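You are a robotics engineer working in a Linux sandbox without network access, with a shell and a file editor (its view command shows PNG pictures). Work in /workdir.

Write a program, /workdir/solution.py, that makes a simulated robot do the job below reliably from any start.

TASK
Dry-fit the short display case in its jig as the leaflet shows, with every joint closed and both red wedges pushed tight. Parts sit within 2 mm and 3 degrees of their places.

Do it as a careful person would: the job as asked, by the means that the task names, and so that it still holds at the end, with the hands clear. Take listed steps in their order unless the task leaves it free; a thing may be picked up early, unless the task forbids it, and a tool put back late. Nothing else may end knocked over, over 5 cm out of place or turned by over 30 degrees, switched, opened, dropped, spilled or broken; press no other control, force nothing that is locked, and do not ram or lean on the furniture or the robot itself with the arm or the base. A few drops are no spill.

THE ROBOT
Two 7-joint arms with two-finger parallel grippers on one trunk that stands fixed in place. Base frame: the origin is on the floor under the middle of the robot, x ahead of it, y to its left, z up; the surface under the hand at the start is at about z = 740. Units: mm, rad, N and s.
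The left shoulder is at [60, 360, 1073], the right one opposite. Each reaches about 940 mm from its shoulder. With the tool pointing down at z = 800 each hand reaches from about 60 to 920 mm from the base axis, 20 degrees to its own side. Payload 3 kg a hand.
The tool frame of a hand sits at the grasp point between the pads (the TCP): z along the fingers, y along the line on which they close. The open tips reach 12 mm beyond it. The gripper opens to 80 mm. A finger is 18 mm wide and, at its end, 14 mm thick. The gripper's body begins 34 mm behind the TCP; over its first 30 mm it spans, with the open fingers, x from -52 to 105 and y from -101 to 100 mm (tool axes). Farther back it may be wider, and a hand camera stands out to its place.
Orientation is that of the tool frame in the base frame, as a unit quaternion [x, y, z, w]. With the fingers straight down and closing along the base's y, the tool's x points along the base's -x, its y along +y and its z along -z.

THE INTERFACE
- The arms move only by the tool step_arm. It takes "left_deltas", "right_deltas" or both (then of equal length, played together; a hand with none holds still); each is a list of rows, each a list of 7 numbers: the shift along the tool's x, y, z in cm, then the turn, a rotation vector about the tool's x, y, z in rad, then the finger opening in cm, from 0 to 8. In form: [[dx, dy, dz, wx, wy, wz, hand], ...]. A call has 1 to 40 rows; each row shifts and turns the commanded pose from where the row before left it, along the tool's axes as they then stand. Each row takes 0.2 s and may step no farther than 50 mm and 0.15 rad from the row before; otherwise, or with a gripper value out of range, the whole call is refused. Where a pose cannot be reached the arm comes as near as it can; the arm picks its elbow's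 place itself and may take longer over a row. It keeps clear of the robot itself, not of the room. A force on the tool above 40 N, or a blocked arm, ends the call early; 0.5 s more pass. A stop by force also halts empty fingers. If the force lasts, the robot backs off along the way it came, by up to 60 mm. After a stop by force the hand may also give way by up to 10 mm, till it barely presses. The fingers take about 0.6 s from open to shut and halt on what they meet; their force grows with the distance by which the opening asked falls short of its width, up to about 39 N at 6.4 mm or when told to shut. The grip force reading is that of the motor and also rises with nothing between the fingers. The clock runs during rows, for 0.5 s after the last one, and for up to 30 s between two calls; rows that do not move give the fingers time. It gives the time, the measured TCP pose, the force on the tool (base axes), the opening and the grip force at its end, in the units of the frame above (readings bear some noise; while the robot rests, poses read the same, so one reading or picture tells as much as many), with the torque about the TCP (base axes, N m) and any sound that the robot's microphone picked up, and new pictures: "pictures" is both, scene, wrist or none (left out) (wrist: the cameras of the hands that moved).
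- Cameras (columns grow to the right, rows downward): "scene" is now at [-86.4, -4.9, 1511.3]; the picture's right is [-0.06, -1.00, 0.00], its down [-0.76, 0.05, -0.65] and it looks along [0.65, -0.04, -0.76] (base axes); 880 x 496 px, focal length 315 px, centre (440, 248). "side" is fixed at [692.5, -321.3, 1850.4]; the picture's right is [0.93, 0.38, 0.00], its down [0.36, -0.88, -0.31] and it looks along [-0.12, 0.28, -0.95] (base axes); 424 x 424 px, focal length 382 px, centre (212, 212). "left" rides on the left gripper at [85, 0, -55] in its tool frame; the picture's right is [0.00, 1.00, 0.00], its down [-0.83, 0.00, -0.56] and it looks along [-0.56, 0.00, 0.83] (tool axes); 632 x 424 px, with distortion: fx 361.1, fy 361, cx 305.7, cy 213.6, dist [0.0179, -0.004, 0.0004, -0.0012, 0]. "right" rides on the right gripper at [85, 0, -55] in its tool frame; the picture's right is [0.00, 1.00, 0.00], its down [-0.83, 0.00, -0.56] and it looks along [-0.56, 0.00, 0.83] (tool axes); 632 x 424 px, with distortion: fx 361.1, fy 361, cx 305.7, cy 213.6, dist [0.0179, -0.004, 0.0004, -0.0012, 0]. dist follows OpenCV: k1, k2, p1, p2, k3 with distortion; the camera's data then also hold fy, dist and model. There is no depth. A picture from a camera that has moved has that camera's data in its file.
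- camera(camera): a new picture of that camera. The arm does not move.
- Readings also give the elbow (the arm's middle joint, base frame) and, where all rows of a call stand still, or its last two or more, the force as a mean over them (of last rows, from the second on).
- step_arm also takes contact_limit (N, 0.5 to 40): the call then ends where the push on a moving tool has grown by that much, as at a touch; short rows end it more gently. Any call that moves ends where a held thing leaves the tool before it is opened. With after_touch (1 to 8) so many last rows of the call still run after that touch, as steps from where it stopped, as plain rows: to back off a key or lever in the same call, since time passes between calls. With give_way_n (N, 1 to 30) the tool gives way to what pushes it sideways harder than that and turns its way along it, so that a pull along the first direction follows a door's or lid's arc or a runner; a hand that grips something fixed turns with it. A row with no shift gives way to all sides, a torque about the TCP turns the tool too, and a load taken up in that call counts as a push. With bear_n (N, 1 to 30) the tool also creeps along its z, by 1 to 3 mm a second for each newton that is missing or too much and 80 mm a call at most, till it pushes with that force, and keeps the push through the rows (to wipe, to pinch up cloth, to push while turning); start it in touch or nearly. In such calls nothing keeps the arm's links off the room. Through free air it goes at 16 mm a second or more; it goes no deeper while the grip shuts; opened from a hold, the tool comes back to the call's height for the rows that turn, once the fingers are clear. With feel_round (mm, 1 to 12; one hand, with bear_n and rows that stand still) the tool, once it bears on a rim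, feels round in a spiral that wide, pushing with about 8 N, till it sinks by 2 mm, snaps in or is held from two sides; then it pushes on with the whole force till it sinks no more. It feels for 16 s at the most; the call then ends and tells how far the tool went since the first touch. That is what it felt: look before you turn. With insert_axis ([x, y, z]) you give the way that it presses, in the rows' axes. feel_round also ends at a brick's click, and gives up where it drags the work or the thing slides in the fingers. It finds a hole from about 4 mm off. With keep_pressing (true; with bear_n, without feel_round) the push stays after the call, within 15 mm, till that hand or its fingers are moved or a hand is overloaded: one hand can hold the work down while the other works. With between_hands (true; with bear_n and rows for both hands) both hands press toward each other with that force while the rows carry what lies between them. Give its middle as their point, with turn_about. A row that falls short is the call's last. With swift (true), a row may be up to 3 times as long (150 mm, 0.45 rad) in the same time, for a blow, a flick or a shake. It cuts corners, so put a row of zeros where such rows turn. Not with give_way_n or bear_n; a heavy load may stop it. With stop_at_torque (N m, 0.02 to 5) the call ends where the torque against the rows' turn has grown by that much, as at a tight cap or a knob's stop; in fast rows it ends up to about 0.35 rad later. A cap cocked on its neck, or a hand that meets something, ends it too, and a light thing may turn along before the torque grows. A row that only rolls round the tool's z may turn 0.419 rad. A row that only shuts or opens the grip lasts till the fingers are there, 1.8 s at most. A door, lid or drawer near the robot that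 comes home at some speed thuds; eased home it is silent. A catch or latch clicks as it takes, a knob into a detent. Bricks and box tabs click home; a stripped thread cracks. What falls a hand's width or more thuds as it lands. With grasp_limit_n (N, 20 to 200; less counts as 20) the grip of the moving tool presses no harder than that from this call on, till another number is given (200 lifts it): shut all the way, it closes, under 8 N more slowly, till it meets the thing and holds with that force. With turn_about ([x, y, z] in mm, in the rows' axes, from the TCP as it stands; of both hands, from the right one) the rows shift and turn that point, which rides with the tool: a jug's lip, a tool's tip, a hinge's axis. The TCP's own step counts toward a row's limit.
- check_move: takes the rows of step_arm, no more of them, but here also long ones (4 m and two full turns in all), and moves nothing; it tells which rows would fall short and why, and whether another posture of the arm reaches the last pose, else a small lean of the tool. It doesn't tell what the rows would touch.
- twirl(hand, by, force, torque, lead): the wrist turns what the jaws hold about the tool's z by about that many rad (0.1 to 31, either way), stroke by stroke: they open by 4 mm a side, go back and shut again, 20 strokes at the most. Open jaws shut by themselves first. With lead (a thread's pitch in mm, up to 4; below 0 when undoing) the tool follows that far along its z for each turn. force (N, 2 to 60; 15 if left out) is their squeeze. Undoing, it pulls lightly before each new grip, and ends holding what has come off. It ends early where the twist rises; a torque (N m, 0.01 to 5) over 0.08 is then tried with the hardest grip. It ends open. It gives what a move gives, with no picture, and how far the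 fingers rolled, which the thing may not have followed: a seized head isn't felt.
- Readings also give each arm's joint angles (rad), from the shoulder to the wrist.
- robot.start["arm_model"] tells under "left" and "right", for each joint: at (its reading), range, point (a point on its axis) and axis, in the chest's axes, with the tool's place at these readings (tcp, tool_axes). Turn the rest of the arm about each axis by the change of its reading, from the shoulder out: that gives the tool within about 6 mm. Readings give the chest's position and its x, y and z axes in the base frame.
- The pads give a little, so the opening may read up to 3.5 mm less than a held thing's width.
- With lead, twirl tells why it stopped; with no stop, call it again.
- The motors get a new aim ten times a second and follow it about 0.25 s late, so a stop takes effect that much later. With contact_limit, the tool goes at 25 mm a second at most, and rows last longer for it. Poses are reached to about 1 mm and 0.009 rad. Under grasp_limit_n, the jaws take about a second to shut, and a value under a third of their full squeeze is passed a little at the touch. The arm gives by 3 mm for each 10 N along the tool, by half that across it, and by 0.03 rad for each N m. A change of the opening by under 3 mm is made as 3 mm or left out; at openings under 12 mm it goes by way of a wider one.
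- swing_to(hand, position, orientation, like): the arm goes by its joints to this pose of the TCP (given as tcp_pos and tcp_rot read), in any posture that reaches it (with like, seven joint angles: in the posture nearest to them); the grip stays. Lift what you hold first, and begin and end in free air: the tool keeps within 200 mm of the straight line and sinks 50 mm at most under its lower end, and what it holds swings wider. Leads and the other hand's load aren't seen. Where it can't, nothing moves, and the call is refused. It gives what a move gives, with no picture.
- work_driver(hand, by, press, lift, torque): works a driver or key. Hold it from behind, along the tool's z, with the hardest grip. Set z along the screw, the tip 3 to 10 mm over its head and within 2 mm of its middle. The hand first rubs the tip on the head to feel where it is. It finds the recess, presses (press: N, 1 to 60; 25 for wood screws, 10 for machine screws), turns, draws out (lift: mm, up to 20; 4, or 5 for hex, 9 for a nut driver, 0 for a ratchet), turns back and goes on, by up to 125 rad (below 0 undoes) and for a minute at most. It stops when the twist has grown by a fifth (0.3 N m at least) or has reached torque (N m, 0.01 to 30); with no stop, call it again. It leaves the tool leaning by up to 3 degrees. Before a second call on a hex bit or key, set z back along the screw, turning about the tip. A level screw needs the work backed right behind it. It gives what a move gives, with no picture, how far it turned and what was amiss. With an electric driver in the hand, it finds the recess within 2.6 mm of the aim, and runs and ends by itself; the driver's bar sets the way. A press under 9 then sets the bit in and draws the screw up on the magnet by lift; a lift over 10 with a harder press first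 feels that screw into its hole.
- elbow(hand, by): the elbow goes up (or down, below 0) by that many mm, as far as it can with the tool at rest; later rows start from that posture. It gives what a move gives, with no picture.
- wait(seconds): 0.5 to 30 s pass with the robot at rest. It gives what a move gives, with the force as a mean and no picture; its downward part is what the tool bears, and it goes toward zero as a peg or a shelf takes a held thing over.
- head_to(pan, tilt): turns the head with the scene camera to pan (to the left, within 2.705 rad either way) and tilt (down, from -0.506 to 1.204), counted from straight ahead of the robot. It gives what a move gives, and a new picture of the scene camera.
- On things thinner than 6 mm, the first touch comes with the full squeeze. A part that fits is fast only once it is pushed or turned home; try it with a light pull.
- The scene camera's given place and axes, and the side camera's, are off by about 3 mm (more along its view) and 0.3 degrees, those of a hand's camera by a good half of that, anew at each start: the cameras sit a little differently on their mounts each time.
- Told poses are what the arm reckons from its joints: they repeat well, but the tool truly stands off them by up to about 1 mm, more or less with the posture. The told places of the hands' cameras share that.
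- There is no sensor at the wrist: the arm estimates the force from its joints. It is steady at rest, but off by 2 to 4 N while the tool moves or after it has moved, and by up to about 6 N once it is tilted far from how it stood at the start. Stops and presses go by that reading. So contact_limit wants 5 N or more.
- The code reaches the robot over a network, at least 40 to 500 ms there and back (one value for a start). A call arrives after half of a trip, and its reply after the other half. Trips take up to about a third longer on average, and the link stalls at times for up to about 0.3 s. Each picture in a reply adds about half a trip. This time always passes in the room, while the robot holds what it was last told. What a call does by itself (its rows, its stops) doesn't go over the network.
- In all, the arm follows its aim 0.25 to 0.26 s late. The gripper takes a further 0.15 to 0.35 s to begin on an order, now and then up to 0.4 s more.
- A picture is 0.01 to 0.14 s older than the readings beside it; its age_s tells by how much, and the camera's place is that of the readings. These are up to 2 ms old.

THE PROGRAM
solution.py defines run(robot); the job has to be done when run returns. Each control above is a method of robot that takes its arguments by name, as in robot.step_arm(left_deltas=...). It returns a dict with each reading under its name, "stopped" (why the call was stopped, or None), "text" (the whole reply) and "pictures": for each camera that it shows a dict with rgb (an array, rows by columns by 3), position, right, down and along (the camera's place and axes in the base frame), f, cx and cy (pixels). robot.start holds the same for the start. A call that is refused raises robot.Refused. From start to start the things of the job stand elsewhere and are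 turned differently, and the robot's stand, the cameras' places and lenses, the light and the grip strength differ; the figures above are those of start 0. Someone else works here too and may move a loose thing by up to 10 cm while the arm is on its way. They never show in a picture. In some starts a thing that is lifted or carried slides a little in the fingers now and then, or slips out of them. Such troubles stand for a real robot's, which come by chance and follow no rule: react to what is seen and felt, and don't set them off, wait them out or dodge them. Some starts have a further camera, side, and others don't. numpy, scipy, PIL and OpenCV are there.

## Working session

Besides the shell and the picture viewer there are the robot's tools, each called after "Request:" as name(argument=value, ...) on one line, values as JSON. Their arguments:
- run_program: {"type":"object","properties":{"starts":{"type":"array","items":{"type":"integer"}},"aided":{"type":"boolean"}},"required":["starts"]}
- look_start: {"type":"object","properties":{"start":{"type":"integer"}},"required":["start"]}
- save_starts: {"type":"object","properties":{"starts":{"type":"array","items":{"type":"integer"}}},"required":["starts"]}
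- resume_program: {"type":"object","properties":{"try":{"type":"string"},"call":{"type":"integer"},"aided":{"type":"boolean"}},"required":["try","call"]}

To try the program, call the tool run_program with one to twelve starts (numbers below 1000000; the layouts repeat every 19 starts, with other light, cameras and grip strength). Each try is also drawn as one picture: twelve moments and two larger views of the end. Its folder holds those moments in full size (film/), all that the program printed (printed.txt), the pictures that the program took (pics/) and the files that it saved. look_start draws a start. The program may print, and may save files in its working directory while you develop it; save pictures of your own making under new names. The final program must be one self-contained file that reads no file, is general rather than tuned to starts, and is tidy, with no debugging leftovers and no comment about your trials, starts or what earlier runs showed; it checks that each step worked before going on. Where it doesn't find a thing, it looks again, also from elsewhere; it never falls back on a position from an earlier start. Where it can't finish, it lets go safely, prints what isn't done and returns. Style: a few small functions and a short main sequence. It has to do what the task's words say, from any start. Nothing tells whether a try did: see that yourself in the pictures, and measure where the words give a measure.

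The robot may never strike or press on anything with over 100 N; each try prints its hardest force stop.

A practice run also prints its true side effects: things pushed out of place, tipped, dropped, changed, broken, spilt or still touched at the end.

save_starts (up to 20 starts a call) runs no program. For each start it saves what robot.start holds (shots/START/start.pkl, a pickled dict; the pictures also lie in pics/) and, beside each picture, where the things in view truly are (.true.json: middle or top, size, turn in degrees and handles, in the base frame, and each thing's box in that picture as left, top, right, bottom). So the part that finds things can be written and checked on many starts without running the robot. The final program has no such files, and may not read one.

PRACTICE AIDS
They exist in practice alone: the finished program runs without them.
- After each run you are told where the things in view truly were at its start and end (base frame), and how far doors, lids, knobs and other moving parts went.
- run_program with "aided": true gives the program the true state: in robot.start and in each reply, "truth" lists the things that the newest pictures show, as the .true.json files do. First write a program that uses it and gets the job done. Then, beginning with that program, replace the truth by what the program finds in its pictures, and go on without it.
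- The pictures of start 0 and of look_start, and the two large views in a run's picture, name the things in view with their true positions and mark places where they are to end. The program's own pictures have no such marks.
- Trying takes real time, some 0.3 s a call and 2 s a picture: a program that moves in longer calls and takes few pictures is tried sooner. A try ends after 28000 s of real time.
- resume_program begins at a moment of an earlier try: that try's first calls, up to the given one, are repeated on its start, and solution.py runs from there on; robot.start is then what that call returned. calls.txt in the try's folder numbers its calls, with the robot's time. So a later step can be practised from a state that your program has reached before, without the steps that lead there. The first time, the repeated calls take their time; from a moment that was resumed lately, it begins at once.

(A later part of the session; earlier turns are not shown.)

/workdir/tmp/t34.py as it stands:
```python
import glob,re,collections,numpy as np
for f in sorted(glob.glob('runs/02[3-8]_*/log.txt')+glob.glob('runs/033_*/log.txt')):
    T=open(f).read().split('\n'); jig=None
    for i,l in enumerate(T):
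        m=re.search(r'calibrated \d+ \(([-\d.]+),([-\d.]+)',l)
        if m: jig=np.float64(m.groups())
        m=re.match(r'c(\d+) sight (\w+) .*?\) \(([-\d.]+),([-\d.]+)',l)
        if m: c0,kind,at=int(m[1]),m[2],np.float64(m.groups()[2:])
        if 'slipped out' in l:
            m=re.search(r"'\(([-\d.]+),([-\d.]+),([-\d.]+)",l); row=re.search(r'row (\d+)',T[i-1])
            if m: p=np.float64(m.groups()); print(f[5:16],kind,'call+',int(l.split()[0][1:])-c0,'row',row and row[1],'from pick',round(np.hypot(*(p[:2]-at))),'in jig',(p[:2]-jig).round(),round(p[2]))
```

```bash
cd /workdir; for k in "69 does not go" "70 not tight" "72 out of reach" "75 met something"; do set -- $k; s=$1; shift; echo "--- $s"; grep -m1 -B9 -A1 "TROUBLE.*$*" runs/033_start$s/log.txt | grep -v anchor | cut -c1-200; done
```

```text
--- 69
c583   lead True [-0.21 -0.07 -0.14] 0.14 0.57 -0.15] [ 2.2  1.7 -1.4]
c584   lead True [1.24 0.25 1.81] -0.08 0.21 -0.06] [2.2 0.3 2.3]
c585   lead True [ 0.35 -0.97  1.09] -0.08 0.20 0.05] [ 1.9 -2.5  0.3]
c586   lead True [-1.19 -0.47 -0.95] -0.17 0.52 -0.26] [-0.9  0.4 -3.4]
c587   STOP stopped in row 7 (left hand): the force on the tool changed by as much as was asked; the commanded pose now li [ 0.8  2.9 -1. ] [600.3 182.9 805.3]
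c587   lead False [ 0.4  -0.12 14.37] -0.27 0.07 -0.03] [ 0.8  2.9 -1. ]
c587   divider retry
c588   lead True [-0.45 -0.09 -1.11] -0.01 0.11 -0.11] [-0.5  1.6 -2.1]
c589   gauge 0.98 [0.12 0.17 0.06 0.01 -0.01 0.02] (-42.68,-0.17,17.85 yaw 0.21 tilt -6.45,0.05)
c589 TROUBLE a divider does not go into its housings [('divider', '(639.78,183.35,812.89 yaw -0.07 tilt -0.17,-0.29)', 5.1)]
c589 put aside divider (639.78,333.35,740.00 yaw -0.07 tilt 0.00,0.00)
--- 70
c469   measured wedge (-100.85,17.27,-0.78 yaw -90.10 tilt -0.18,0.35) 0.97
c472   measured wedge (-100.65,17.47,-0.94 yaw -89.98 tilt -0.11,0.35) 0.95
c475   STOP right hand out of reach, approached as far as the arm can: row 24 (row 24: joint 1, 2 at its end (1 is at the  [ 2.3  1.4 -4.5] [491.5  96.6 774. ]
c476   STOP right hand out of reach, approached as far as the arm can: row 4 (row 4: joint 1, 2 at its end (1 is at the sh [ 1.3  1.6 -3.8] [491.3  97.9 774.4]
c476   push wedge 1 False 17.47 -> 91.34 of 126 [ 1.3  1.6 -3.8] right
c478   measured wedge (-101.49,90.96,-0.91 yaw -89.87 tilt -0.13,0.38) 0.93
c478 TROUBLE a wedge is not tight []
c512 == 10 the wedges t = 1222.0
--- 72
c913   measured wedge (-100.69,114.92,-1.13 yaw -90.10 tilt 0.38,0.29) 0.96
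c913   measured wedge (-100.57,-85.16,-0.89 yaw -90.04 tilt -0.23,0.18) 0.98
c913   measured divider (0.85,-35.36,13.24 yaw 0.13 tilt 0.09,-0.10) 0.99
c913 == 17 the dividers t = 2240.1
c916 sight divider right 4 (f0 x0 z34 p0 t0 o14 yaw 3) (553.60,-333.73,749.24 yaw 2.85 tilt -0.02,0.02) 1.0 moved [-0.46 -0.28 0.23 -0.01 -0.01 -0.07]
c920   gripped 5.1 [0.8 0.5 1.1] [-0.47 -0.39 -0.16 0.24 0.10 -0.13]
c923   gauge 1.0 [-0.22 -0.06 -0.16 -0.11 0.02 0.10] (0.21,0.01,34.00 yaw 0.10 tilt -0.08,-0.11)
c924   STOP right hand out of reach, approached as far as the arm can: row 2 (row 2: joint 1 at its end (1 is at the shoul [ 0.4 -0.6  0.3] [592.   41.6 849. ]
c924 TROUBLE the right arm stopped on its way: out of reach [('divider', '(591.62,38.30,814.66 yaw -0.21 tilt 0.09,-5.73)', 5.1)]
c924 put aside divider (591.62,-111.70,740.00 yaw -0.21 tilt 0.00,0.00)
--- 75
c454   STOP stopped in row 13 (right hand): the force on the tool changed by as much as was asked; the commanded pose now  [-0.8 -2.6  0.7] [540.   -9.5 780.7]
c454   push end 1 False -151.41 -> -152.48 of -143 [-0.8 -2.6  0.7] right
c459   measured side (72.14,0.67,-0.09 yaw -90.19 tilt 0.02,0.43) 0.87
c459   measured end (0.50,152.62,-0.11 yaw -0.04 tilt 0.03,0.07) 0.86
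c459   measured end (-0.81,-151.24,-0.14 yaw -179.99 tilt 0.04,0.01) 0.88
c459   measured side (-72.66,0.70,-0.10 yaw 89.79 tilt -0.05,0.50) 0.94
c459 == 10 the wedges t = 1158.6
c461 sight wedge right 16 (f0 x-0 z23 p0 t0 o48 yaw 177) (738.94,-210.98,740.92 yaw 0.54 tilt 0.04,-0.00) 1.0 moved [0.02 -0.34 0.06 -0.00 -0.04 -0.05]
c464   STOP stopped in row 12 (right hand): the force on the tool changed by as much as was asked; the commanded pose now  [-1.   1.   0.4] [ 739.  -207.9  776.3]
c464 TROUBLE the fingers met something on their way to the wedge []
c496   still there? wedge False (738.94,-210.98,740.92 yaw 0.54 tilt 0.04,-0.00) 0.11 17.9
```

```bash
cd /workdir; sed -i "s/if m: p=np.float64/if m and jig is not None: p=np.float64/; s/calibrated \\\\d+ /calibrated.*?/" tmp/t34.py; python tmp/t34.py; echo; sed -n '/^c5[2-7][0-9] /p' runs/033_start69/log.txt | grep -v "anchor\|measured \(side\|wedge\)" | tail -22 | cut -c1-150; grep "^c49[6-9]\|^c50[0-9] " runs/033_start75/log.txt | head -4 | cut -c1-150
```

```text
024_start33 divider call+ 6 row 8 from pick 119 in jig [ -1. 111.] 816
024_start34 side call+ 6 row 4 from pick 28 in jig [-136. -128.] 818
024_start34 end call+ 30 row 14 from pick 46 in jig [  12. -230.] 761
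024_start38 board call+ 6 row 5 from pick 60 in jig [  8. 426.] 816
024_start38 board call+ 6 row 11 from pick 241 in jig [ -4. 245.] 817
024_start39 board call+ 5 row 5 from pick 1 in jig [138. 382.] 781
024_start39 board call+ 5 row 5 from pick 0 in jig [-27. 480.] 781
024_start41 end call+ 6 row 22 from pick 316 in jig [-27.  87.] 817
024_start41 divider call+ 6 row 9 from pick 123 in jig [  0. 108.] 815
024_start41 divider call+ 6 row 6 from pick 80 in jig [  1. 128.] 816
026_start50 board call+ 6 row 5 from pick 56 in jig [ 84. 321.] 815
026_start50 board call+ 6 row 12 from pick 280 in jig [-43. 182.] 815
026_start54 wedge call+ 6 row 4 from pick 33 in jig [ 110. -363.] 816
026_start54 divider call+ 6 row 13 from pick 329 in jig [ -15. -176.] 816
026_start55 end call+ 6 row 21 from pick 302 in jig [-27.  63.] 816
027_start41 board call+ 6 row 7 from pick 124 in jig [-39. 363.] 816
028_start56 board call+ 6 row 9 from pick 203 in jig [ 71. 295.] 816
028_start56 divider call+ 6 row 6 from pick 100 in jig [  66. -346.] 816
028_start58 board call+ 6 row 9 from pick 211 in jig [-23. 298.] 816
028_start58 side call+ 5 row 5 from pick 0 in jig [ 196. -328.] 765
028_start58 wedge call+ 5 row 5 from pick 2 in jig [-110. -232.] 767
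028_start59 side call+ 6 row 4 from pick 51 in jig [150. -10.] 818
028_start63 wedge call+ 6 row 4 from pick 36 in jig [ 191. -347.] 816
028_start66 side call+ 6 row 8 from pick 89 in jig [-11. 147.] 816
028_start66 wedge call+ 6 row 9 from pick 164 in jig [ 157. -312.] 816
033_start68 divider call+ 6 row 11 from pick 238 in jig [ -14. -234.] 817
033_start69 divider call+ 43 row 7 from pick 478 in jig [ -1. 214.] 816
033_start72 side call+ 6 row 6 from pick 113 in jig [  27. -128.] 840
033_start76 board call+ 5 row 5 from pick 1 in jig [-11. 331.] 782
033_start78 board call+ 5 row 5 from pick 1 in jig [120. 485.] 781

c561   lead True [-1.08 -0.54 -0.01] 0.11 0.11 -0.00] [-1.   0.7 -2.5]
c562   gauge 0.82 [-0.01 0.04 0.00 0.01 -0.00 0.01] (-39.98,0.04,33.91 yaw 0.01 tilt -0.01,0.00)
c562   slid? 0.96 [-0.19 0.03 -3.86 -0.00 -6.45 0.00]
c564   lead True [ 0.75 -0.35  0.63] -0.14 -0.13 0.08] [ 1.  -0.1 -0.8]
c565   lead True [ 1.21 -0.08  2.1 ] -0.02 -0.25 0.06] [ 3.1  0.7 -0.1]
c566   lead True [ 1.02 -0.74  1.01] -0.14 -0.25 0.07] [ 2.3 -1.6 -0.4]
c567   lead True [-0.19  0.05 -0.26] 0.14 -0.05 0.23] [-0.1 -1.4 -2.7]
c568   STOP stopped in row 8 (left hand): the force on the tool changed by as much as was asked; the commanded pose now li [-2.7  2.  -0.5] [600.5 182
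c568   lead False [ 1.01 -0.36  7.55] 0.02 -0.63 0.13] [-2.7  2.  -0.5]
c568   divider retry
c569   lead True [-1.01  0.7  -1.06] 0.00 0.58 0.00] [-3.4  0.9 -3.2]
c570   gauge 0.87 [-0.01 0.09 -0.02 0.03 0.00 0.01] (-43.68,0.03,24.94 yaw 0.03 tilt -6.44,0.02)
c570   slid? 0.87 [-0.01 0.09 -0.02 0.03 0.00 0.01]
c572   lead True [-1.03 -0.04 -0.73] 0.17 0.81 -0.09] [-0.6  1.5 -0.8]
c573   lead True [-0.02  0.09 -0.53] 0.06 0.79 0.03] [ 1.5  1.  -0.6]
c574   lead True [0.3  0.   0.83] 0.06 0.57 0.01] [2.1 0.4 1.2]
c575   lead True [1.11 0.39 1.12] 0.07 0.55 0.12] [2.6 0.1 0.7]
c575   set down high -6.38
c576   lead True [-0.86 -0.   -1.05] 0.06 0.68 0.02] [ 0.  -0.1 -3.2]
c577   gauge 0.91 [-0.07 0.63 -0.04 0.01 0.00 0.08] (-43.33,-0.09,21.50 yaw 0.11 tilt -6.44,0.03)
c578   lead True [-0.59  0.56 -0.93] 0.04 0.68 -0.06] [-0.8  0.  -2.8]
c579   lead True [0.72 0.57 0.63] 0.04 0.45 -0.08] [ 2.4 -0.2 -1.5]
c496   still there? wedge False (738.94,-210.98,740.92 yaw 0.54 tilt 0.04,-0.00) 0.11 17.9
c496   hunted wedge [ 759.34 -261.17  751.58] 3376
c496   seek wedge [ 759.34 -261.17]
c503   unwind right [-2.55  0.99  2.27  2.57 -0.71  1.4   0.16] [ 379.7 -520.2 1080.7]
```

```bash
cd /workdir; ls; ls src; wc -l src/*.py; cat mk.sh; cat src/a_shapes.py
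```

```text
lib0.py
mk.sh
pics
runs
shots
solution.py
src
start0
tmp
a_shapes.py
b_vision.py
c_find.py
c_hunt.py
d_hand.py
e_plan.py
f_bench.py
g_steps.py
x_dev.py
x_drag.py
x_hand.py
x_resume.py
x_survey.py
x_test.py
  184 src/a_shapes.py
  165 src/b_vision.py
  175 src/c_find.py
  184 src/c_hunt.py
  135 src/d_hand.py
  271 src/e_plan.py
  481 src/f_bench.py
  294 src/g_steps.py
   60 src/x_dev.py
   25 src/x_drag.py
   32 src/x_hand.py
   20 src/x_resume.py
   13 src/x_survey.py
   34 src/x_test.py
 2073 total
#!/bin/bash
# dev build: mk.sh [python lines to append]
cd /workdir
cat src/[a-g]_*.py src/x_dev.py > solution.py
for l in "$@"; do echo "$l" >> solution.py; done
python -m pyflakes solution.py 2>/dev/null; python -c "import solution"
"""Dry-fit the short display case in its jig, in the order of the leaflet.

Lengths are in mm, angles in rad, and poses are 4 x 4 matrices in the base frame. Every part has
its length along its own x, is gripped across its y, and has its origin in the middle of its foot.
"""
from collections import Counter, defaultdict, namedtuple
from contextlib import suppress
from copy import copy
from functools import lru_cache
from itertools import cycle, islice, permutations, product

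import cv2
import numpy as np
from scipy import ndimage
from scipy.spatial.transform import Rotation

inv = np.linalg.inv
norm = np.linalg.norm
QUARTER = np.pi / 2


class Trouble(Exception):
    """A step did not work out."""


class Stuck(Trouble):
    """An arm cannot go on in the posture that it is in."""


# ---------------------------------------------------------------- poses and solids

def pose(x=0.0, y=0.0, z=0.0, yaw=0.0, pitch=0.0, roll=0.0):
    matrix = np.eye(4)
    matrix[:3, :3] = Rotation.from_euler("xyz", [roll, pitch, yaw]).as_matrix()
    matrix[:3, 3] = x, y, z
    return matrix


def from_twist(twist):
    matrix = pose(*twist[:3])
    matrix[:3, :3] = Rotation.from_rotvec(twist[3:]).as_matrix()
    return matrix


def to_twist(matrix):
    return np.r_[matrix[:3, 3], Rotation.from_matrix(matrix[:3, :3]).as_rotvec()]


def apply(matrix, points):
    return points @ matrix[:3, :3].T + matrix[:3, 3]


def yaw_of(matrix):
    return np.arctan2(-matrix[0, 1], matrix[1, 1])


def wrap(angle):
    return (angle + np.pi) % (2 * np.pi) - np.pi


FACES = np.array([(0, 3, 2, 1), (4, 5, 6, 7), (0, 1, 5, 4), (1, 2, 6, 5), (2, 3, 7, 6), (3, 0, 4, 7)])
EDGES = [(0, 1), (1, 2), (2, 3), (3, 0), (4, 5), (5, 6), (6, 7), (7, 4), (0, 4), (1, 5), (2, 6), (3, 7)]
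QUADRANTS = np.float32([(-1, -1), (-1, 1), (1, -1), (1, 1)])


def prism(outline, low, high, order=(0, 1, 2)):
    """The eight corners of a four-sided prism; order deals its coordinates out to x, y and z."""
    return np.array([[*corner, level] for level in (low, high) for corner in outline], float)[:, order]


def box(x0, x1, y0, y1, z0, z1):
    return prism([(x0, y0), (x1, y0), (x1, y1), (x0, y1)], z0, z1)


def planes(solids):
    """Outward normals and offsets of the faces of convex solids."""
    corners = solids[:, FACES]
    normals = np.cross(corners[:, :, 2] - corners[:, :, 0], corners[:, :, 3] - corners[:, :, 1])
    normals /= norm(normals, axis=-1, keepdims=True)
    middles = corners.mean(2)
    normals *= np.sign(((middles - solids.mean(1)[:, None]) * normals).sum(-1))[..., None]
    return normals, (normals * middles).sum(-1)


def clearance(points, solids):
    """For each point, about how far it lies outside the nearest solid."""
    normals, offsets = planes(solids)
    return (np.tensordot(points, normals, (1, 2)) - offsets).max(-1).min(-1)


def hidden(points, eye, solids):
    """Which points the solids hide from the eye."""
    normals, offsets = planes(solids)
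    start = (np.tensordot(points, normals, (1, 2)) - offsets + 0.15).astype(np.float32)
    end = (normals @ eye - offsets + 0.15).astype(np.float32)
    crossing = start / np.where(start == end, 1e-6, start - end)
    enters = np.where(start > 0, np.where(end > 0, 2, crossing), 0).max(-1)
    leaves = np.where((start <= 0) & (end > 0), crossing, 1).min(-1)
    return (enters < leaves).any(-1)


class Shape:
    """A rigid shape made of convex solids, with points and directions sampled along its edges."""

    def __init__(self, solids, spacing=1.2):
        self.solids = np.array(solids)
        self.low, self.high = self.solids.min((0, 1)), self.solids.max((0, 1))
        self.middle = (self.low + self.high) / 2
        points, directions = [], []
        for solid in self.solids:
            for a, b in EDGES:
                span = solid[b] - solid[a]
                count = max(2, int(norm(span) / spacing))
                points += [solid[a] + span * (k + 0.5) / count for k in range(count)]
                directions += [span / norm(span)] * count
        points, directions = np.array(points), np.array(directions)
        u = np.cross(directions, np.where(abs(directions[:, 2:]) > 0.7, [1, 0, 0], [0, 0, 1]))
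        v = np.cross(directions, u)
        filled = sum(clearance(points + 0.15 * (a * u + b * v), self.solids) < 0
                     for a in (-1, 1) for b in (-1, 1))
        self.points, self.directions = points[filled % 2 == 1], directions[filled % 2 == 1]


# ---------------------------------------------------------------- the kit

HOUSINGS = 36.0 * np.arange(-3, 4)


def jig_solids():
    """Plate, far fence, left fence, pad and wedge blocks; the origin is under the case's middle."""
    blocks = [prism([(-141.8, y - 39.8), (-122.2, y - 39.8), (-111.3, y + 39.8), (-141.8, y + 39.8)], 0, 13.7)
              for y in (110, -90)]
    return [box(-144.8, 99.2, -189.9, 189.9, -12, 0), box(80.6, 98.3, -179.8, 179.8, 0, 27.6),
            box(-49.6, 80.6, 160.6, 178.5, 0, 27.6), box(-57.8, 57.8, -140.7, 140.7, 0, 6)] + blocks


def side_solids():
    """A side, with its groove and its housings toward -y."""
    walls = np.r_[-144, np.add.outer(HOUSINGS, [-3.1, 3.1]).ravel(), 144].reshape(-1, 2)
    tails = [(-144, -160, 7.2, 4.8, 24.0, 21.5), (-144, -160, 30.4, 27.9, 47.0, 44.5),
             (144, 160, 7.2, 4.8, 47.0, 44.5)]
    return ([box(-144, 144, -1.6, 8, 0, 52), box(-144, 144, -8, 0, 0, 5.5)]
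            + [box(a, b, -8, 0, 12, 52) for a, b in walls]
            + [prism([(root, a), (tip, b), (tip, c), (root, d)], -8, 8, (0, 2, 1))
               for root, tip, a, b, c, d in tails])


def end_solids():
    """An end piece, with its inner face, where the pins are widest, toward -y."""
    pins = [(0, 0, 4.5, 6.9), (22, 24.5, 27.5, 30), (45.1, 47.5, 52, 52)]
    return [box(-64, 64, -8, 8, 0, 52)] + [
        prism([(-8, a), (8, b), (8, c), (-8, d)], x0, x1, (2, 0, 1))
        for x0, x1 in ((-80, -64), (64, 80)) for a, b, c, d in pins]


SHAPES = {
    "jig": Shape(jig_solids(), 1.6),
    "side": Shape(side_solids()),
    "end": Shape(end_solids()),
    "board": Shape([box(-69.5, 69.5, -23.7, 23.7, 0.3, 5.2)]),
    "wedge": Shape([prism([(-39.9, -9.7), (39.9, -20.7), (39.9, 20.9), (-39.9, 20.9)], 0, 23.9)]),
    "divider": Shape([box(-69.45, 69.45, -2.87, 2.87, 0, 39.8)]),
    "board rack": Shape([box(-160, 160, -108, 108, 0, 6)]
                        + [box(x - 5, x + 5, -105, 105, 6, 15) for x in (-131, -44, 44, 131)], 2),
    "divider rack": Shape([box(-65, 65, -106, 106, 0, 9)] + [box(x - 5, x + 5, -103, 103, 9, 20) for x in (-47, 47)], 2),
    "leaflet": Shape([prism([(0, 6), (2, 6), (143, 273), (141, 273)], -210, 210, (0, 2, 1))], 2),
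}
REVERSIBLE = ("board", "divider")

# In how many ways, end for end or upside down, a part can fill the same box and look different.
FLIPS = {"side": 4, "end": 2, "board": 1, "wedge": 4, "divider": 1}


class Body:
    """A thing of known shape. While a hand holds it, its pose counts from that hand's tool."""

    def __init__(self, kind, at, foreseen=False):
        self.kind, self.shape, self.pose = kind, SHAPES[kind], at
        self.hand = self.way = self.tight = None
        self.fitted, self.foreseen = False, foreseen

    def solids(self):
        return apply(self.pose, self.shape.solids)
```

```bash
cd /workdir; cat src/d_hand.py src/e_plan.py
```

```text
# ---------------------------------------------------------------- the hands

DOWN = np.diag([-1.0, 1.0, -1.0, 1.0])
TIP, FLANGE = 12.5, 207

# The gripper's body, and the camera's bracket across it, in the tool frame.
PALM = np.array([box(-35, 35, -101, 101, -110, -34), box(-52, 105, -27, 27, -110, -34)])


def tool_pose(x, y, z, yaw=0.0, pitch=0.0):
    """Fingers down; with yaw 0 the camera is on the robot's side, and pitch makes it look steeper."""
    return pose(x, y, z, yaw, pitch) @ DOWN


def raised(at, height):
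    return pose(z=height) @ at


@lru_cache(None)
def gripper(opening):
    return Shape([*PALM, *finger_solids(opening)], 5)


class Hand:
    def __init__(self, robot, name):
        self.robot, self.name = robot, name
        self.side = 1 if name == "left" else -1
        self.shoulder = np.add(robot.start["chest position"], robot.start["arm_model"][name]["point"][0])
        self.drift, self.opening, self.load = np.eye(4), 80.0, None
        self.read(robot.start)
        self.posture = self.joints
        self.aim = self.told.copy()
        self.mount = Mount(inv(self.told) @ camera_pose(robot.start["pictures"][name]))

    def read(self, reply):
        turn = Rotation.from_quat(reply[self.name + "_tcp_rot"]).as_rotvec()
        self.told = from_twist(np.r_[reply[self.name + "_tcp_pos"], turn])
        self.width = reply[self.name + "_gripper_width"]
        self.force = np.array(reply[self.name + "_wrist_force"])
        self.joints = [float(angle) for angle in reply[self.name + "_joint angles"]]
        self.reply = reply

    def where(self):
        """The tool's pose, with the drift between the arm's reckoning and the jig taken out."""
        return inv(self.drift) @ self.told

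    def bearing(self, at):
        return np.arctan2(*(at[:3, 3] - self.shoulder)[1::-1])

    def roll(self, at):
        """How far the wrist's last joint is from the middle of its range with the tool at this pose."""
        return wrap(yaw_of(at) - self.bearing(at) + self.side * np.pi / 4)

    def spare(self, at):
        """How much farther the arm could stretch with the tool at this pose."""
        flange = at[:3, 3] - FLANGE * at[:3, 2] - self.shoulder
        along = flange @ at[:3, 2]
        return 719 - np.hypot(norm(flange - along * at[:3, 2]) - 88, along)

    def eased(self, at):
        """This pose, or one nearer to the shoulder or farther from it if it is hard to reach."""
        while not 12 < self.spare(at) < 440:
            at = pose(*(self.shoulder - at[:3, 3])[:2] * (0.01 if self.spare(at) < 200 else -0.01)) @ at
        return at

    def path(self, start, goal, step):
        """Poses that lead from one to another, with the wrist rolling the way that its range allows."""
        turn = self.roll(goal) + self.bearing(goal) - self.roll(start) - self.bearing(start)
        tilt = to_twist(inv(pose(yaw=turn) @ start) @ goal)[3:]
        shift = goal[:3, 3] - start[:3, 3]
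        count = int(np.ceil(max(norm(shift) / step, (abs(turn) + norm(tilt)) / min(0.14, step / 60), 1)))
        for share in np.arange(1, count + 1) / count:
            at = pose(yaw=share * turn) @ start @ from_twist(np.r_[0, 0, 0, share * tilt])
            at[:3, 3] = start[:3, 3] + share * shift
            yield at

    def row(self, at):
        """The row that takes the aim to this pose, in the whole tenths of a mm that the robot keeps."""
        twist = to_twist(inv(self.aim) @ at)
        twist = np.r_[twist[:3].round(1), twist[3:].round(4)]
        self.aim = self.aim @ from_twist(twist)
        return [*map(float, (twist * [0.1, 0.1, 0.1, 1, 1, 1]).round(4)), self.opening / 10]

    def move(self, *goals, step=35.0, rest=0, **options):
        """Go through these poses; tells whether the arm got there without a stop."""
        rows = [self.row(at) for goal in goals for at in self.path(self.aim, self.drift @ goal, step)]
        rows += [[0.0] * 6 + [self.opening / 10]] * rest
        for first in range(0, len(rows), 40):
            self.read(self.robot.step_arm(**{self.name + "_deltas": rows[first:first + 40]}, **options))
            stopped = self.reply["stopped"] or "out of reach" in self.reply["text"]
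            if stopped:
                log("  STOP", (self.reply["stopped"] or " ".join(l for l in self.reply["text"].split("\n") if "reach" in l))[:110], self.force, self.told[:3, 3])
                self.aim = self.told.copy()
            if self.load and ("left the tool" in self.reply["text"] or not self.holding(self.load)):
                self.load = None
                raise Trouble(f"a part slipped out of the {self.name} hand")
            if stopped:
                return False
        return True

    def go(self, *goals, step=35.0):
        """A move through free air, after which the aim is drawn toward what the arm tells."""
        if not self.move(*goals, step=step, rest=1):
            reason = self.reply["stopped"]
            raise (Trouble if reason else Stuck)(f"the {self.name} arm stopped on its way: {reason or 'out of reach'}")
        self.aim = self.aim @ from_twist(0.25 * to_twist(inv(self.aim) @ self.told))

    def wound(self):
        """Whether the elbow has wandered far round from its first posture."""
        return abs(self.joints[2]) > 1

    def swing(self, goal):
        """Go to a pose by the joints, and so come back to about the first posture."""
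        log("  unwind", self.name, np.array(self.joints), self.told[:3, 3])
        turn = Rotation.from_matrix(goal[:3, :3]).as_quat()
        with suppress(self.robot.Refused):
            self.read(self.robot.swing_to(hand=self.name, position=goal[:3, 3].tolist(), orientation=turn.tolist(),
                                          like=self.posture))
            self.aim = self.told.copy()
        log("  unwound", np.array(self.joints), self.told[:3, 3], self.reply["stopped"])
        self.go(goal)

    def grip(self, opening):
        self.opening, self.load = float(opening), None
        self.move(rest=3)

    def holding(self, width):
        return abs(self.width - width) < 0.12 * width + 1.5

    def look(self):
        reply = self.robot.camera(camera=self.name)
        view = View(reply["pictures"][self.name], self.mount, self.width, self.told[:3, 3])
        view.pose = inv(self.drift) @ view.told
        return view

# ---------------------------------------------------------------- choosing a grasp

# Width across the pads and the play to open with; the pads' line in the part's frame; and the choices of
# height, of place along the part, of pitch in the pads, and of tipping or twisting the part as they close.
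Grip = namedtuple("Grip", "width play line heights offsets pitches tips twists")
LEANS = np.radians([0, -10, 10, -20, 20, -26, 26])
TIPS = np.radians([0, -6, 6, -12, 12, -17, 17, -22, 22])
GRIPS = {
    "side": Grip(16, 10, pose(), (43, 50), (0, -36, 36, -72, 72), LEANS[:5], TIPS, (0,)),
    "end": Grip(16, 10, pose(), (43, 50), (0, -30, 30), LEANS[:5], TIPS, (0,)),
    "board": Grip(47.6, 10, pose(), (14.3,), (-64, 64), (0,), (0,), (0,)),
    "wedge": Grip(38, 10, pose(y=2.8, yaw=-0.07), (23, 25, 29), (0, -18, 18),
                  np.r_[LEANS[:5], -0.52, 0.52, -0.62, 0.62], TIPS[:5], (0, -0.25, 0.25, -0.5, 0.5)),
    "divider": Grip(5.8, 8, pose(), (34,), (0, -20, 20, -40, 40), LEANS[:5], (0,), (0,)),
}

EASY, DEAR, HOPELESS = 45, 70, 1000

# The tool's pose in a part's frame as it is held and as it is picked, the face of the part that is down,
# the width between the pads and the opening to pick it with.
Way = namedtuple("Way", "hold pick face width opening cost")
Grasp = namedtuple("Grasp", "hand part way goal cost")

# Shut fingers at a part, and the direction in which they push it; None where they press on its top.
Touch = namedtuple("Touch", "hand at ahead cost")


def section(kind, face):
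    """The width and height of a part that lies on one of its four long faces, of which 0 is its proper foot."""
    return (GRIPS[kind].width, SHAPES[kind].high[2])[::-1 if face % 2 else 1]


def sole(kind, face):
    """The middle of that face in the part's frame, with z into the part."""
    middle = GRIPS[kind].line @ pose(z=SHAPES[kind].high[2] / 2)
    return middle @ pose(roll=face * QUARTER) @ pose(z=-section(kind, face)[1] / 2)


def uprightness(part, face=0):
    return (part.pose @ sole(part.kind, face))[2, 2]


def ways_of(grip, kind, face):
    """The ways to hold a part between the pads that a grip's choices give."""
    ways, top = [], section(kind, face)[1]
    for height, offset, pitch, tip, twist, turn in product(*grip[3:], (0, np.pi)):
        hold = grip.line @ tool_pose(offset, 0, height, turn, pitch)
        depth, slant = top - height + TIP, grip.width / 2 * abs(np.tan(tip))
        pivot = grip.line @ pose(offset, 0, top - depth / 2)
        rise = max(slant - (top - depth / 2) * (1 - np.cos(tip)), 0)
        pick = pivot @ pose(z=rise, yaw=twist, roll=tip) @ inv(pivot) @ hold
        opening = grip.width / np.cos(tip) / np.cos(twist) + depth * abs(np.tan(tip)) + 22 * abs(np.tan(twist))
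        cost = height - grip.heights[0] + 0.4 * abs(offset) + 100 * abs(pitch) + 120 * abs(tip) + 80 * abs(twist)
        if depth - slant - rise > 2.5:
            ways += [Way(pose(yaw=flip) @ hold, pick, face, grip.width, round(opening + grip.play), cost)
                     for flip in ((0, np.pi) if kind in REVERSIBLE and not face else (0,))]
    return ways


@lru_cache(None)
def holds(kind):
    """The ways to hold a part for fitting it."""
    return ways_of(GRIPS[kind], kind, 0)


@lru_cache(None)
def rescue_holds(kind, face):
    """The ways to hold a part that has fallen on this face, some of them with little play."""
    (width, top), far = section(kind, face), min(SHAPES[kind].high[0] - 7, 56)
    low = max(top - 9, 14.3)
    grip = Grip(width, 10, sole(kind, face), (low, low + 1.2, low + 6, top + 8.5),
                far * np.array([0, -0.5, 0.5, -1, 1]), LEANS, TIPS[:5], (0,))
    ways = ways_of(grip, kind, face)
    return ways + [way._replace(opening=way.opening - 6, cost=way.cost + 20) for way in ways]


def ways_as_it_lies(part):
    return [way for face in range(4) if uprightness(part, face) > 0.55 for way in rescue_holds(part.kind, face)]


def gap(shape, at, bodies, least=10.0):
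    """The distance between a shape at this pose and the bodies, where it is under the least one given."""
    points = apply(at, shape.points)
    low, high = points.min(0) - least, points.max(0) + least
    for body in bodies:
        solids = body.solids()
        if (solids.min((0, 1)) < high).all() and (solids.max((0, 1)) > low).all():
            least = min(least, clearance(points, solids).min(),
                        clearance(apply(inv(at) @ body.pose, body.shape.points[::5]), shape.solids).min())
    return least


def room(opening, at, bodies):
    """How far the gripper keeps from the bodies and the table."""
    shape = gripper(opening)
    height = apply(at, shape.solids)[..., 2].min() - TABLE + 0.6
    return gap(shape, at, bodies, min(height, 10)) if height > 0 else height


def strain(hand, at, spare):
    """A cost for working near the arm's limits, and an endless one beyond them."""
    left, roll = hand.spare(at) - spare, np.degrees(abs(hand.roll(at)))
    if not 0 < left < 480 or roll > 155 or at[2, 2] > -0.65 or at[0, 3] - FLANGE * at[0, 2] < 320:
        return np.inf
    return max(30 - left, left - 430, 0) + max(roll - 100, 0) / 3


def only_fingers(part, hold):
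    """Whether the gripper's body keeps off a part, with the tool at this pose in the part's frame."""
    return clearance(apply(inv(hold), part.shape.points), PALM).min() > 2


def can_pick(part, way, others):
    """Whether the gripper has room round a part."""
    return only_fingers(part, way.hold) and room(way.opening, part.pose @ way.pick, others) > 2


def can_put(way, goal, others):
    """Whether the gripper has room to let a part go at a pose."""
    return room(round(way.width + 8), goal @ way.hold, others) > 0.5


def plan(hands, parts, ways, goal, bodies, dearest=HOPELESS):
    """The cheapest grasp that brings one of the parts to a pose, or just lifts it, if there is any."""
    options = []
    for hand, part, way in product(hands, parts, [way for way in ways if way.cost < dearest]):
        cost = way.cost + strain(hand, part.pose @ way.pick, 6)
        if cost < dearest and goal is not None:
            cost += strain(hand, goal @ way.hold, 14)
            cost += 3 * abs(yaw_of(goal @ way.hold)) + 0.01 * norm((part.pose - goal)[:2, 3])
        if cost < dearest:
            options.append(Grasp(hand, part, way, goal, cost))
    for grasp in sorted(options, key=price):
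        others = [body for body in bodies if body is not grasp.part]
        if can_pick(grasp.part, grasp.way, others) and (goal is None or can_put(grasp.way, goal, others)):
            return grasp
    return None


def price(grasp):
    return grasp.cost if grasp else HOPELESS


def half_taken(kind, way):
    """The half of a part's length, 1 or -1, to which the gripper's body keeps; 0 if it is over the middle."""
    along = apply(inv(GRIPS[kind].line) @ way.hold, PALM)[..., 0]
    return int(along.min() > 0.5) - int(along.max() < -0.5)


def taking_way(kind, given):
    """The way for the other hand to take a held part by its free half, a quarter turn nearer to upright."""
    face = 1 if given.face == 2 else 0
    on_table = pose(z=TABLE) @ inv(sole(kind, face))
    return next(way for way in sorted(rescue_holds(kind, face), key=price)
                if half_taken(kind, way) == -half_taken(kind, given) and can_put(way, on_table, []))


def spots(part, face, others, area):
    """Free places to stand a part on this face within an area of the table, the least changed first."""
    def cells(points):
        return ((points[..., :2] - NEAR_RIGHT) / CELL).round().astype(np.int32).clip(0, np.array(free.shape) - 1)

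    free = np.zeros(((FAR_LEFT - NEAR_RIGHT) / CELL).astype(int), np.uint8)
    cv2.fillConvexPoly(free, cv2.convexHull(cells(area)[:, ::-1].copy()), 1)
    for solid in [solid for body in others for solid in body.solids()]:
        cv2.fillConvexPoly(free, cv2.convexHull(cells(solid)[:, ::-1].copy()), 0)
    free = ndimage.distance_transform_edt(np.pad(free[1:-1, 1:-1], 1)) * CELL > section(part.kind, face)[0] / 2 + 12
    near, found = part.pose @ sole(part.kind, face), []
    places = near[:2, 3] + np.mgrid[-500:501:25, -700:701:25].reshape(2, -1).T
    for turn in np.radians(range(-165, 181, 15)):
        middle_line = apply(pose(yaw=yaw_of(near) + turn), np.outer(np.linspace(-1, 1, 17), [part.shape.high[0], 0, 0]))
        fits = free[tuple(cells(places[:, None] + middle_line[:, :2]).T)].all(0)
        found += [(norm(place - near[:2, 3]) + 70 * abs(turn), *place, turn) for place in places[fits]]
    for _, x, y, turn in sorted(found):
        yield pose(x, y, TABLE, yaw_of(near) + turn) @ inv(sole(part.kind, face))


def removal(hands, part, suits, bodies, area):
    """A grasp that takes a part to the nearest free place that suits."""
    others = [body for body in bodies if body is not part]
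    standing = [body for body in others if not body.foreseen]
    lift = plan(hands, [part], holds(part.kind), None, standing)
    if lift is None:
        return None
    ways = [way for way in holds(part.kind) if way.cost < lift.cost + 25
            and min(strain(hand, part.pose @ way.pick, 6) for hand in hands) < np.inf and can_pick(part, way, standing)]
    for spot in spots(part, 0, others, area):
        grasp = plan(hands, [part], ways, spot, standing, lift.cost + 25)
        if grasp and suits(Body(part.kind, spot), others):
            return grasp
    return None


def neighbours(wanted, bodies, reach):
    """The loose parts, other than those from the racks, within reach of the wanted ones."""
    return [part for part in bodies if part.kind in ("side", "end", "wedge") and not part.fitted
            and part not in wanted and gap(part.shape, part.pose, wanted, reach) < reach]


def clearing(hands, parts, wanted, bodies, area):
    """The easiest move of one of these parts to well away from the wanted ones."""
    def aside(moved, others):
        return (gap(moved.shape, moved.pose, wanted, 110) >= 110
                and plan(hands, [moved], holds(moved.kind), None, others, EASY))

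    return min((removal(hands, part, aside, bodies, area) for part in parts), key=price, default=None)


def rearrangement(hands, wanted, goal, bodies, area):
    """The easiest move of a loose part that helps to fetch a wanted one: of that itself or of one in its way."""
    def handy(moved, others):
        return plan(hands, [moved], ways, goal, [body for body in others if not body.foreseen], EASY)

    def lift(without=None):
        return price(plan(hands, wanted, ways, None, [body for body in standing if body is not without]))

    ways, standing = holds(wanted[0].kind), [body for body in bodies if not body.foreseen]
    moves, now = [removal(hands, part, handy, bodies, area) for part in wanted if part.kind not in REVERSIBLE], lift()
    hindering = [part for part in neighbours(wanted, standing, 110) if now > EASY and lift(part) < now - 15]
    return min(moves + [clearing(hands, hindering, wanted, bodies, area)], key=price)


def touches(hands, part, others):
    """The ways for shut fingers to shift a part, the surest first: to push it from an end, or to press on its top."""
    face = max(range(4), key=lambda face: uprightness(part, face))
    top, length = part.pose @ sole(part.kind, face) @ pose(z=section(part.kind, face)[1]), part.shape.high[0]
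    heading = np.arctan2(part.pose[1, 0], part.pose[0, 0])
    places = [(40 + 40 * abs(along), 300, top @ pose(along * length), None) for along in (0, -0.4, 0.4, -0.7, 0.7)]
    for end, apart in product((-1, 1), (17, 24, 34)):
        x, y, z = apply(part.pose, part.shape.middle + [end * (length + apart), 0, 0])
        places.append((apart - 17, 60, pose(x, y, max(z - 3, TABLE + 2.2), heading), -end * pose(yaw=heading)[:3, 0]))
    options = []
    for (cost, leaning, place, ahead), turn, lean in product(places, range(4), (0, -0.3, 0.3, -0.6, 0.6)):
        at = place @ pose(0, 0, 9 * abs(lean), turn * QUARTER, lean) @ DOWN @ pose(z=-TIP)
        if only_fingers(part, inv(part.pose) @ at) and room(0, at, others + [part] * (ahead is not None)) > 2:
            options += [Touch(hand, at, ahead, cost + leaning * abs(lean) + strain(hand, at, 8)) for hand in hands]
    return sorted((touch for touch in options if touch.cost < HOPELESS), key=price)


def shifts(part, others, area):
    """Level moves along which a part meets nothing; a tall one only goes lengthwise."""
    width, top = section(part.kind, max(range(4), key=lambda face: uprightness(part, face)))
    headings = np.arctan2(part.pose[1, 0], part.pose[0, 0]) + np.radians(range(0, 360, 180 if top > width else 30))
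    moves = [pose(8 * np.cos(heading), 8 * np.sin(heading)) for heading in headings]
    least = min(gap(part.shape, raised(part.pose, 1.5), others), 0) - 1.5
    for count in range(1, 33):
        moves = [move for move in moves for at in [pose(*count * move[:3, 3]) @ raised(part.pose, 1.5)]
                 if gap(part.shape, at, others) > least and clearance(np.r_[at[:2, 3], TABLE - 15][None], area[None]) < 0]
        if count in (3, 5, 8, 11, 15, 20, 26, 32):
            yield from (count * move[:3, 3] for move in moves)


def dragging(hands, part, bodies, area):
    """A touch and a shift that bring a part to where it can be gripped, or else to somewhere roomy."""
    def serves(touch, shift):
        poses = [pose(*share * shift) @ touch.at for share in np.linspace(1, 0, int(norm(shift) / 30) + 2, False)]
        return ((touch.ahead is None or touch.ahead @ shift > 0.99 * norm(shift))
                and all(strain(touch.hand, at, 8) < np.inf and room(0, at, others) > 2 for at in poses))

    others = [body for body in bodies if body is not part]
    options, ways = touches(hands, part, others), ways_as_it_lies(part)
    moves = [(touch, shift) for shift in shifts(part, others, area)
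             for touch in islice((touch for touch in options if serves(touch, shift)), 1)]
    if not moves:
        raise Trouble(f"the {part.kind} can be neither gripped nor drawn out")
    for touch, shift in sorted(moves, key=lambda move: move[0].cost + norm(move[1])):
        if plan(hands, [Body(part.kind, pose(*shift * (1 - 8 / norm(shift))) @ part.pose)], ways, None, others, DEAR):
            return touch, shift
    return max(moves, key=lambda move: gap(part.shape, pose(*move[1]) @ raised(part.pose, 1.5), others, 40)
               - move[0].cost / 10 + np.random.uniform(0, 15))
```

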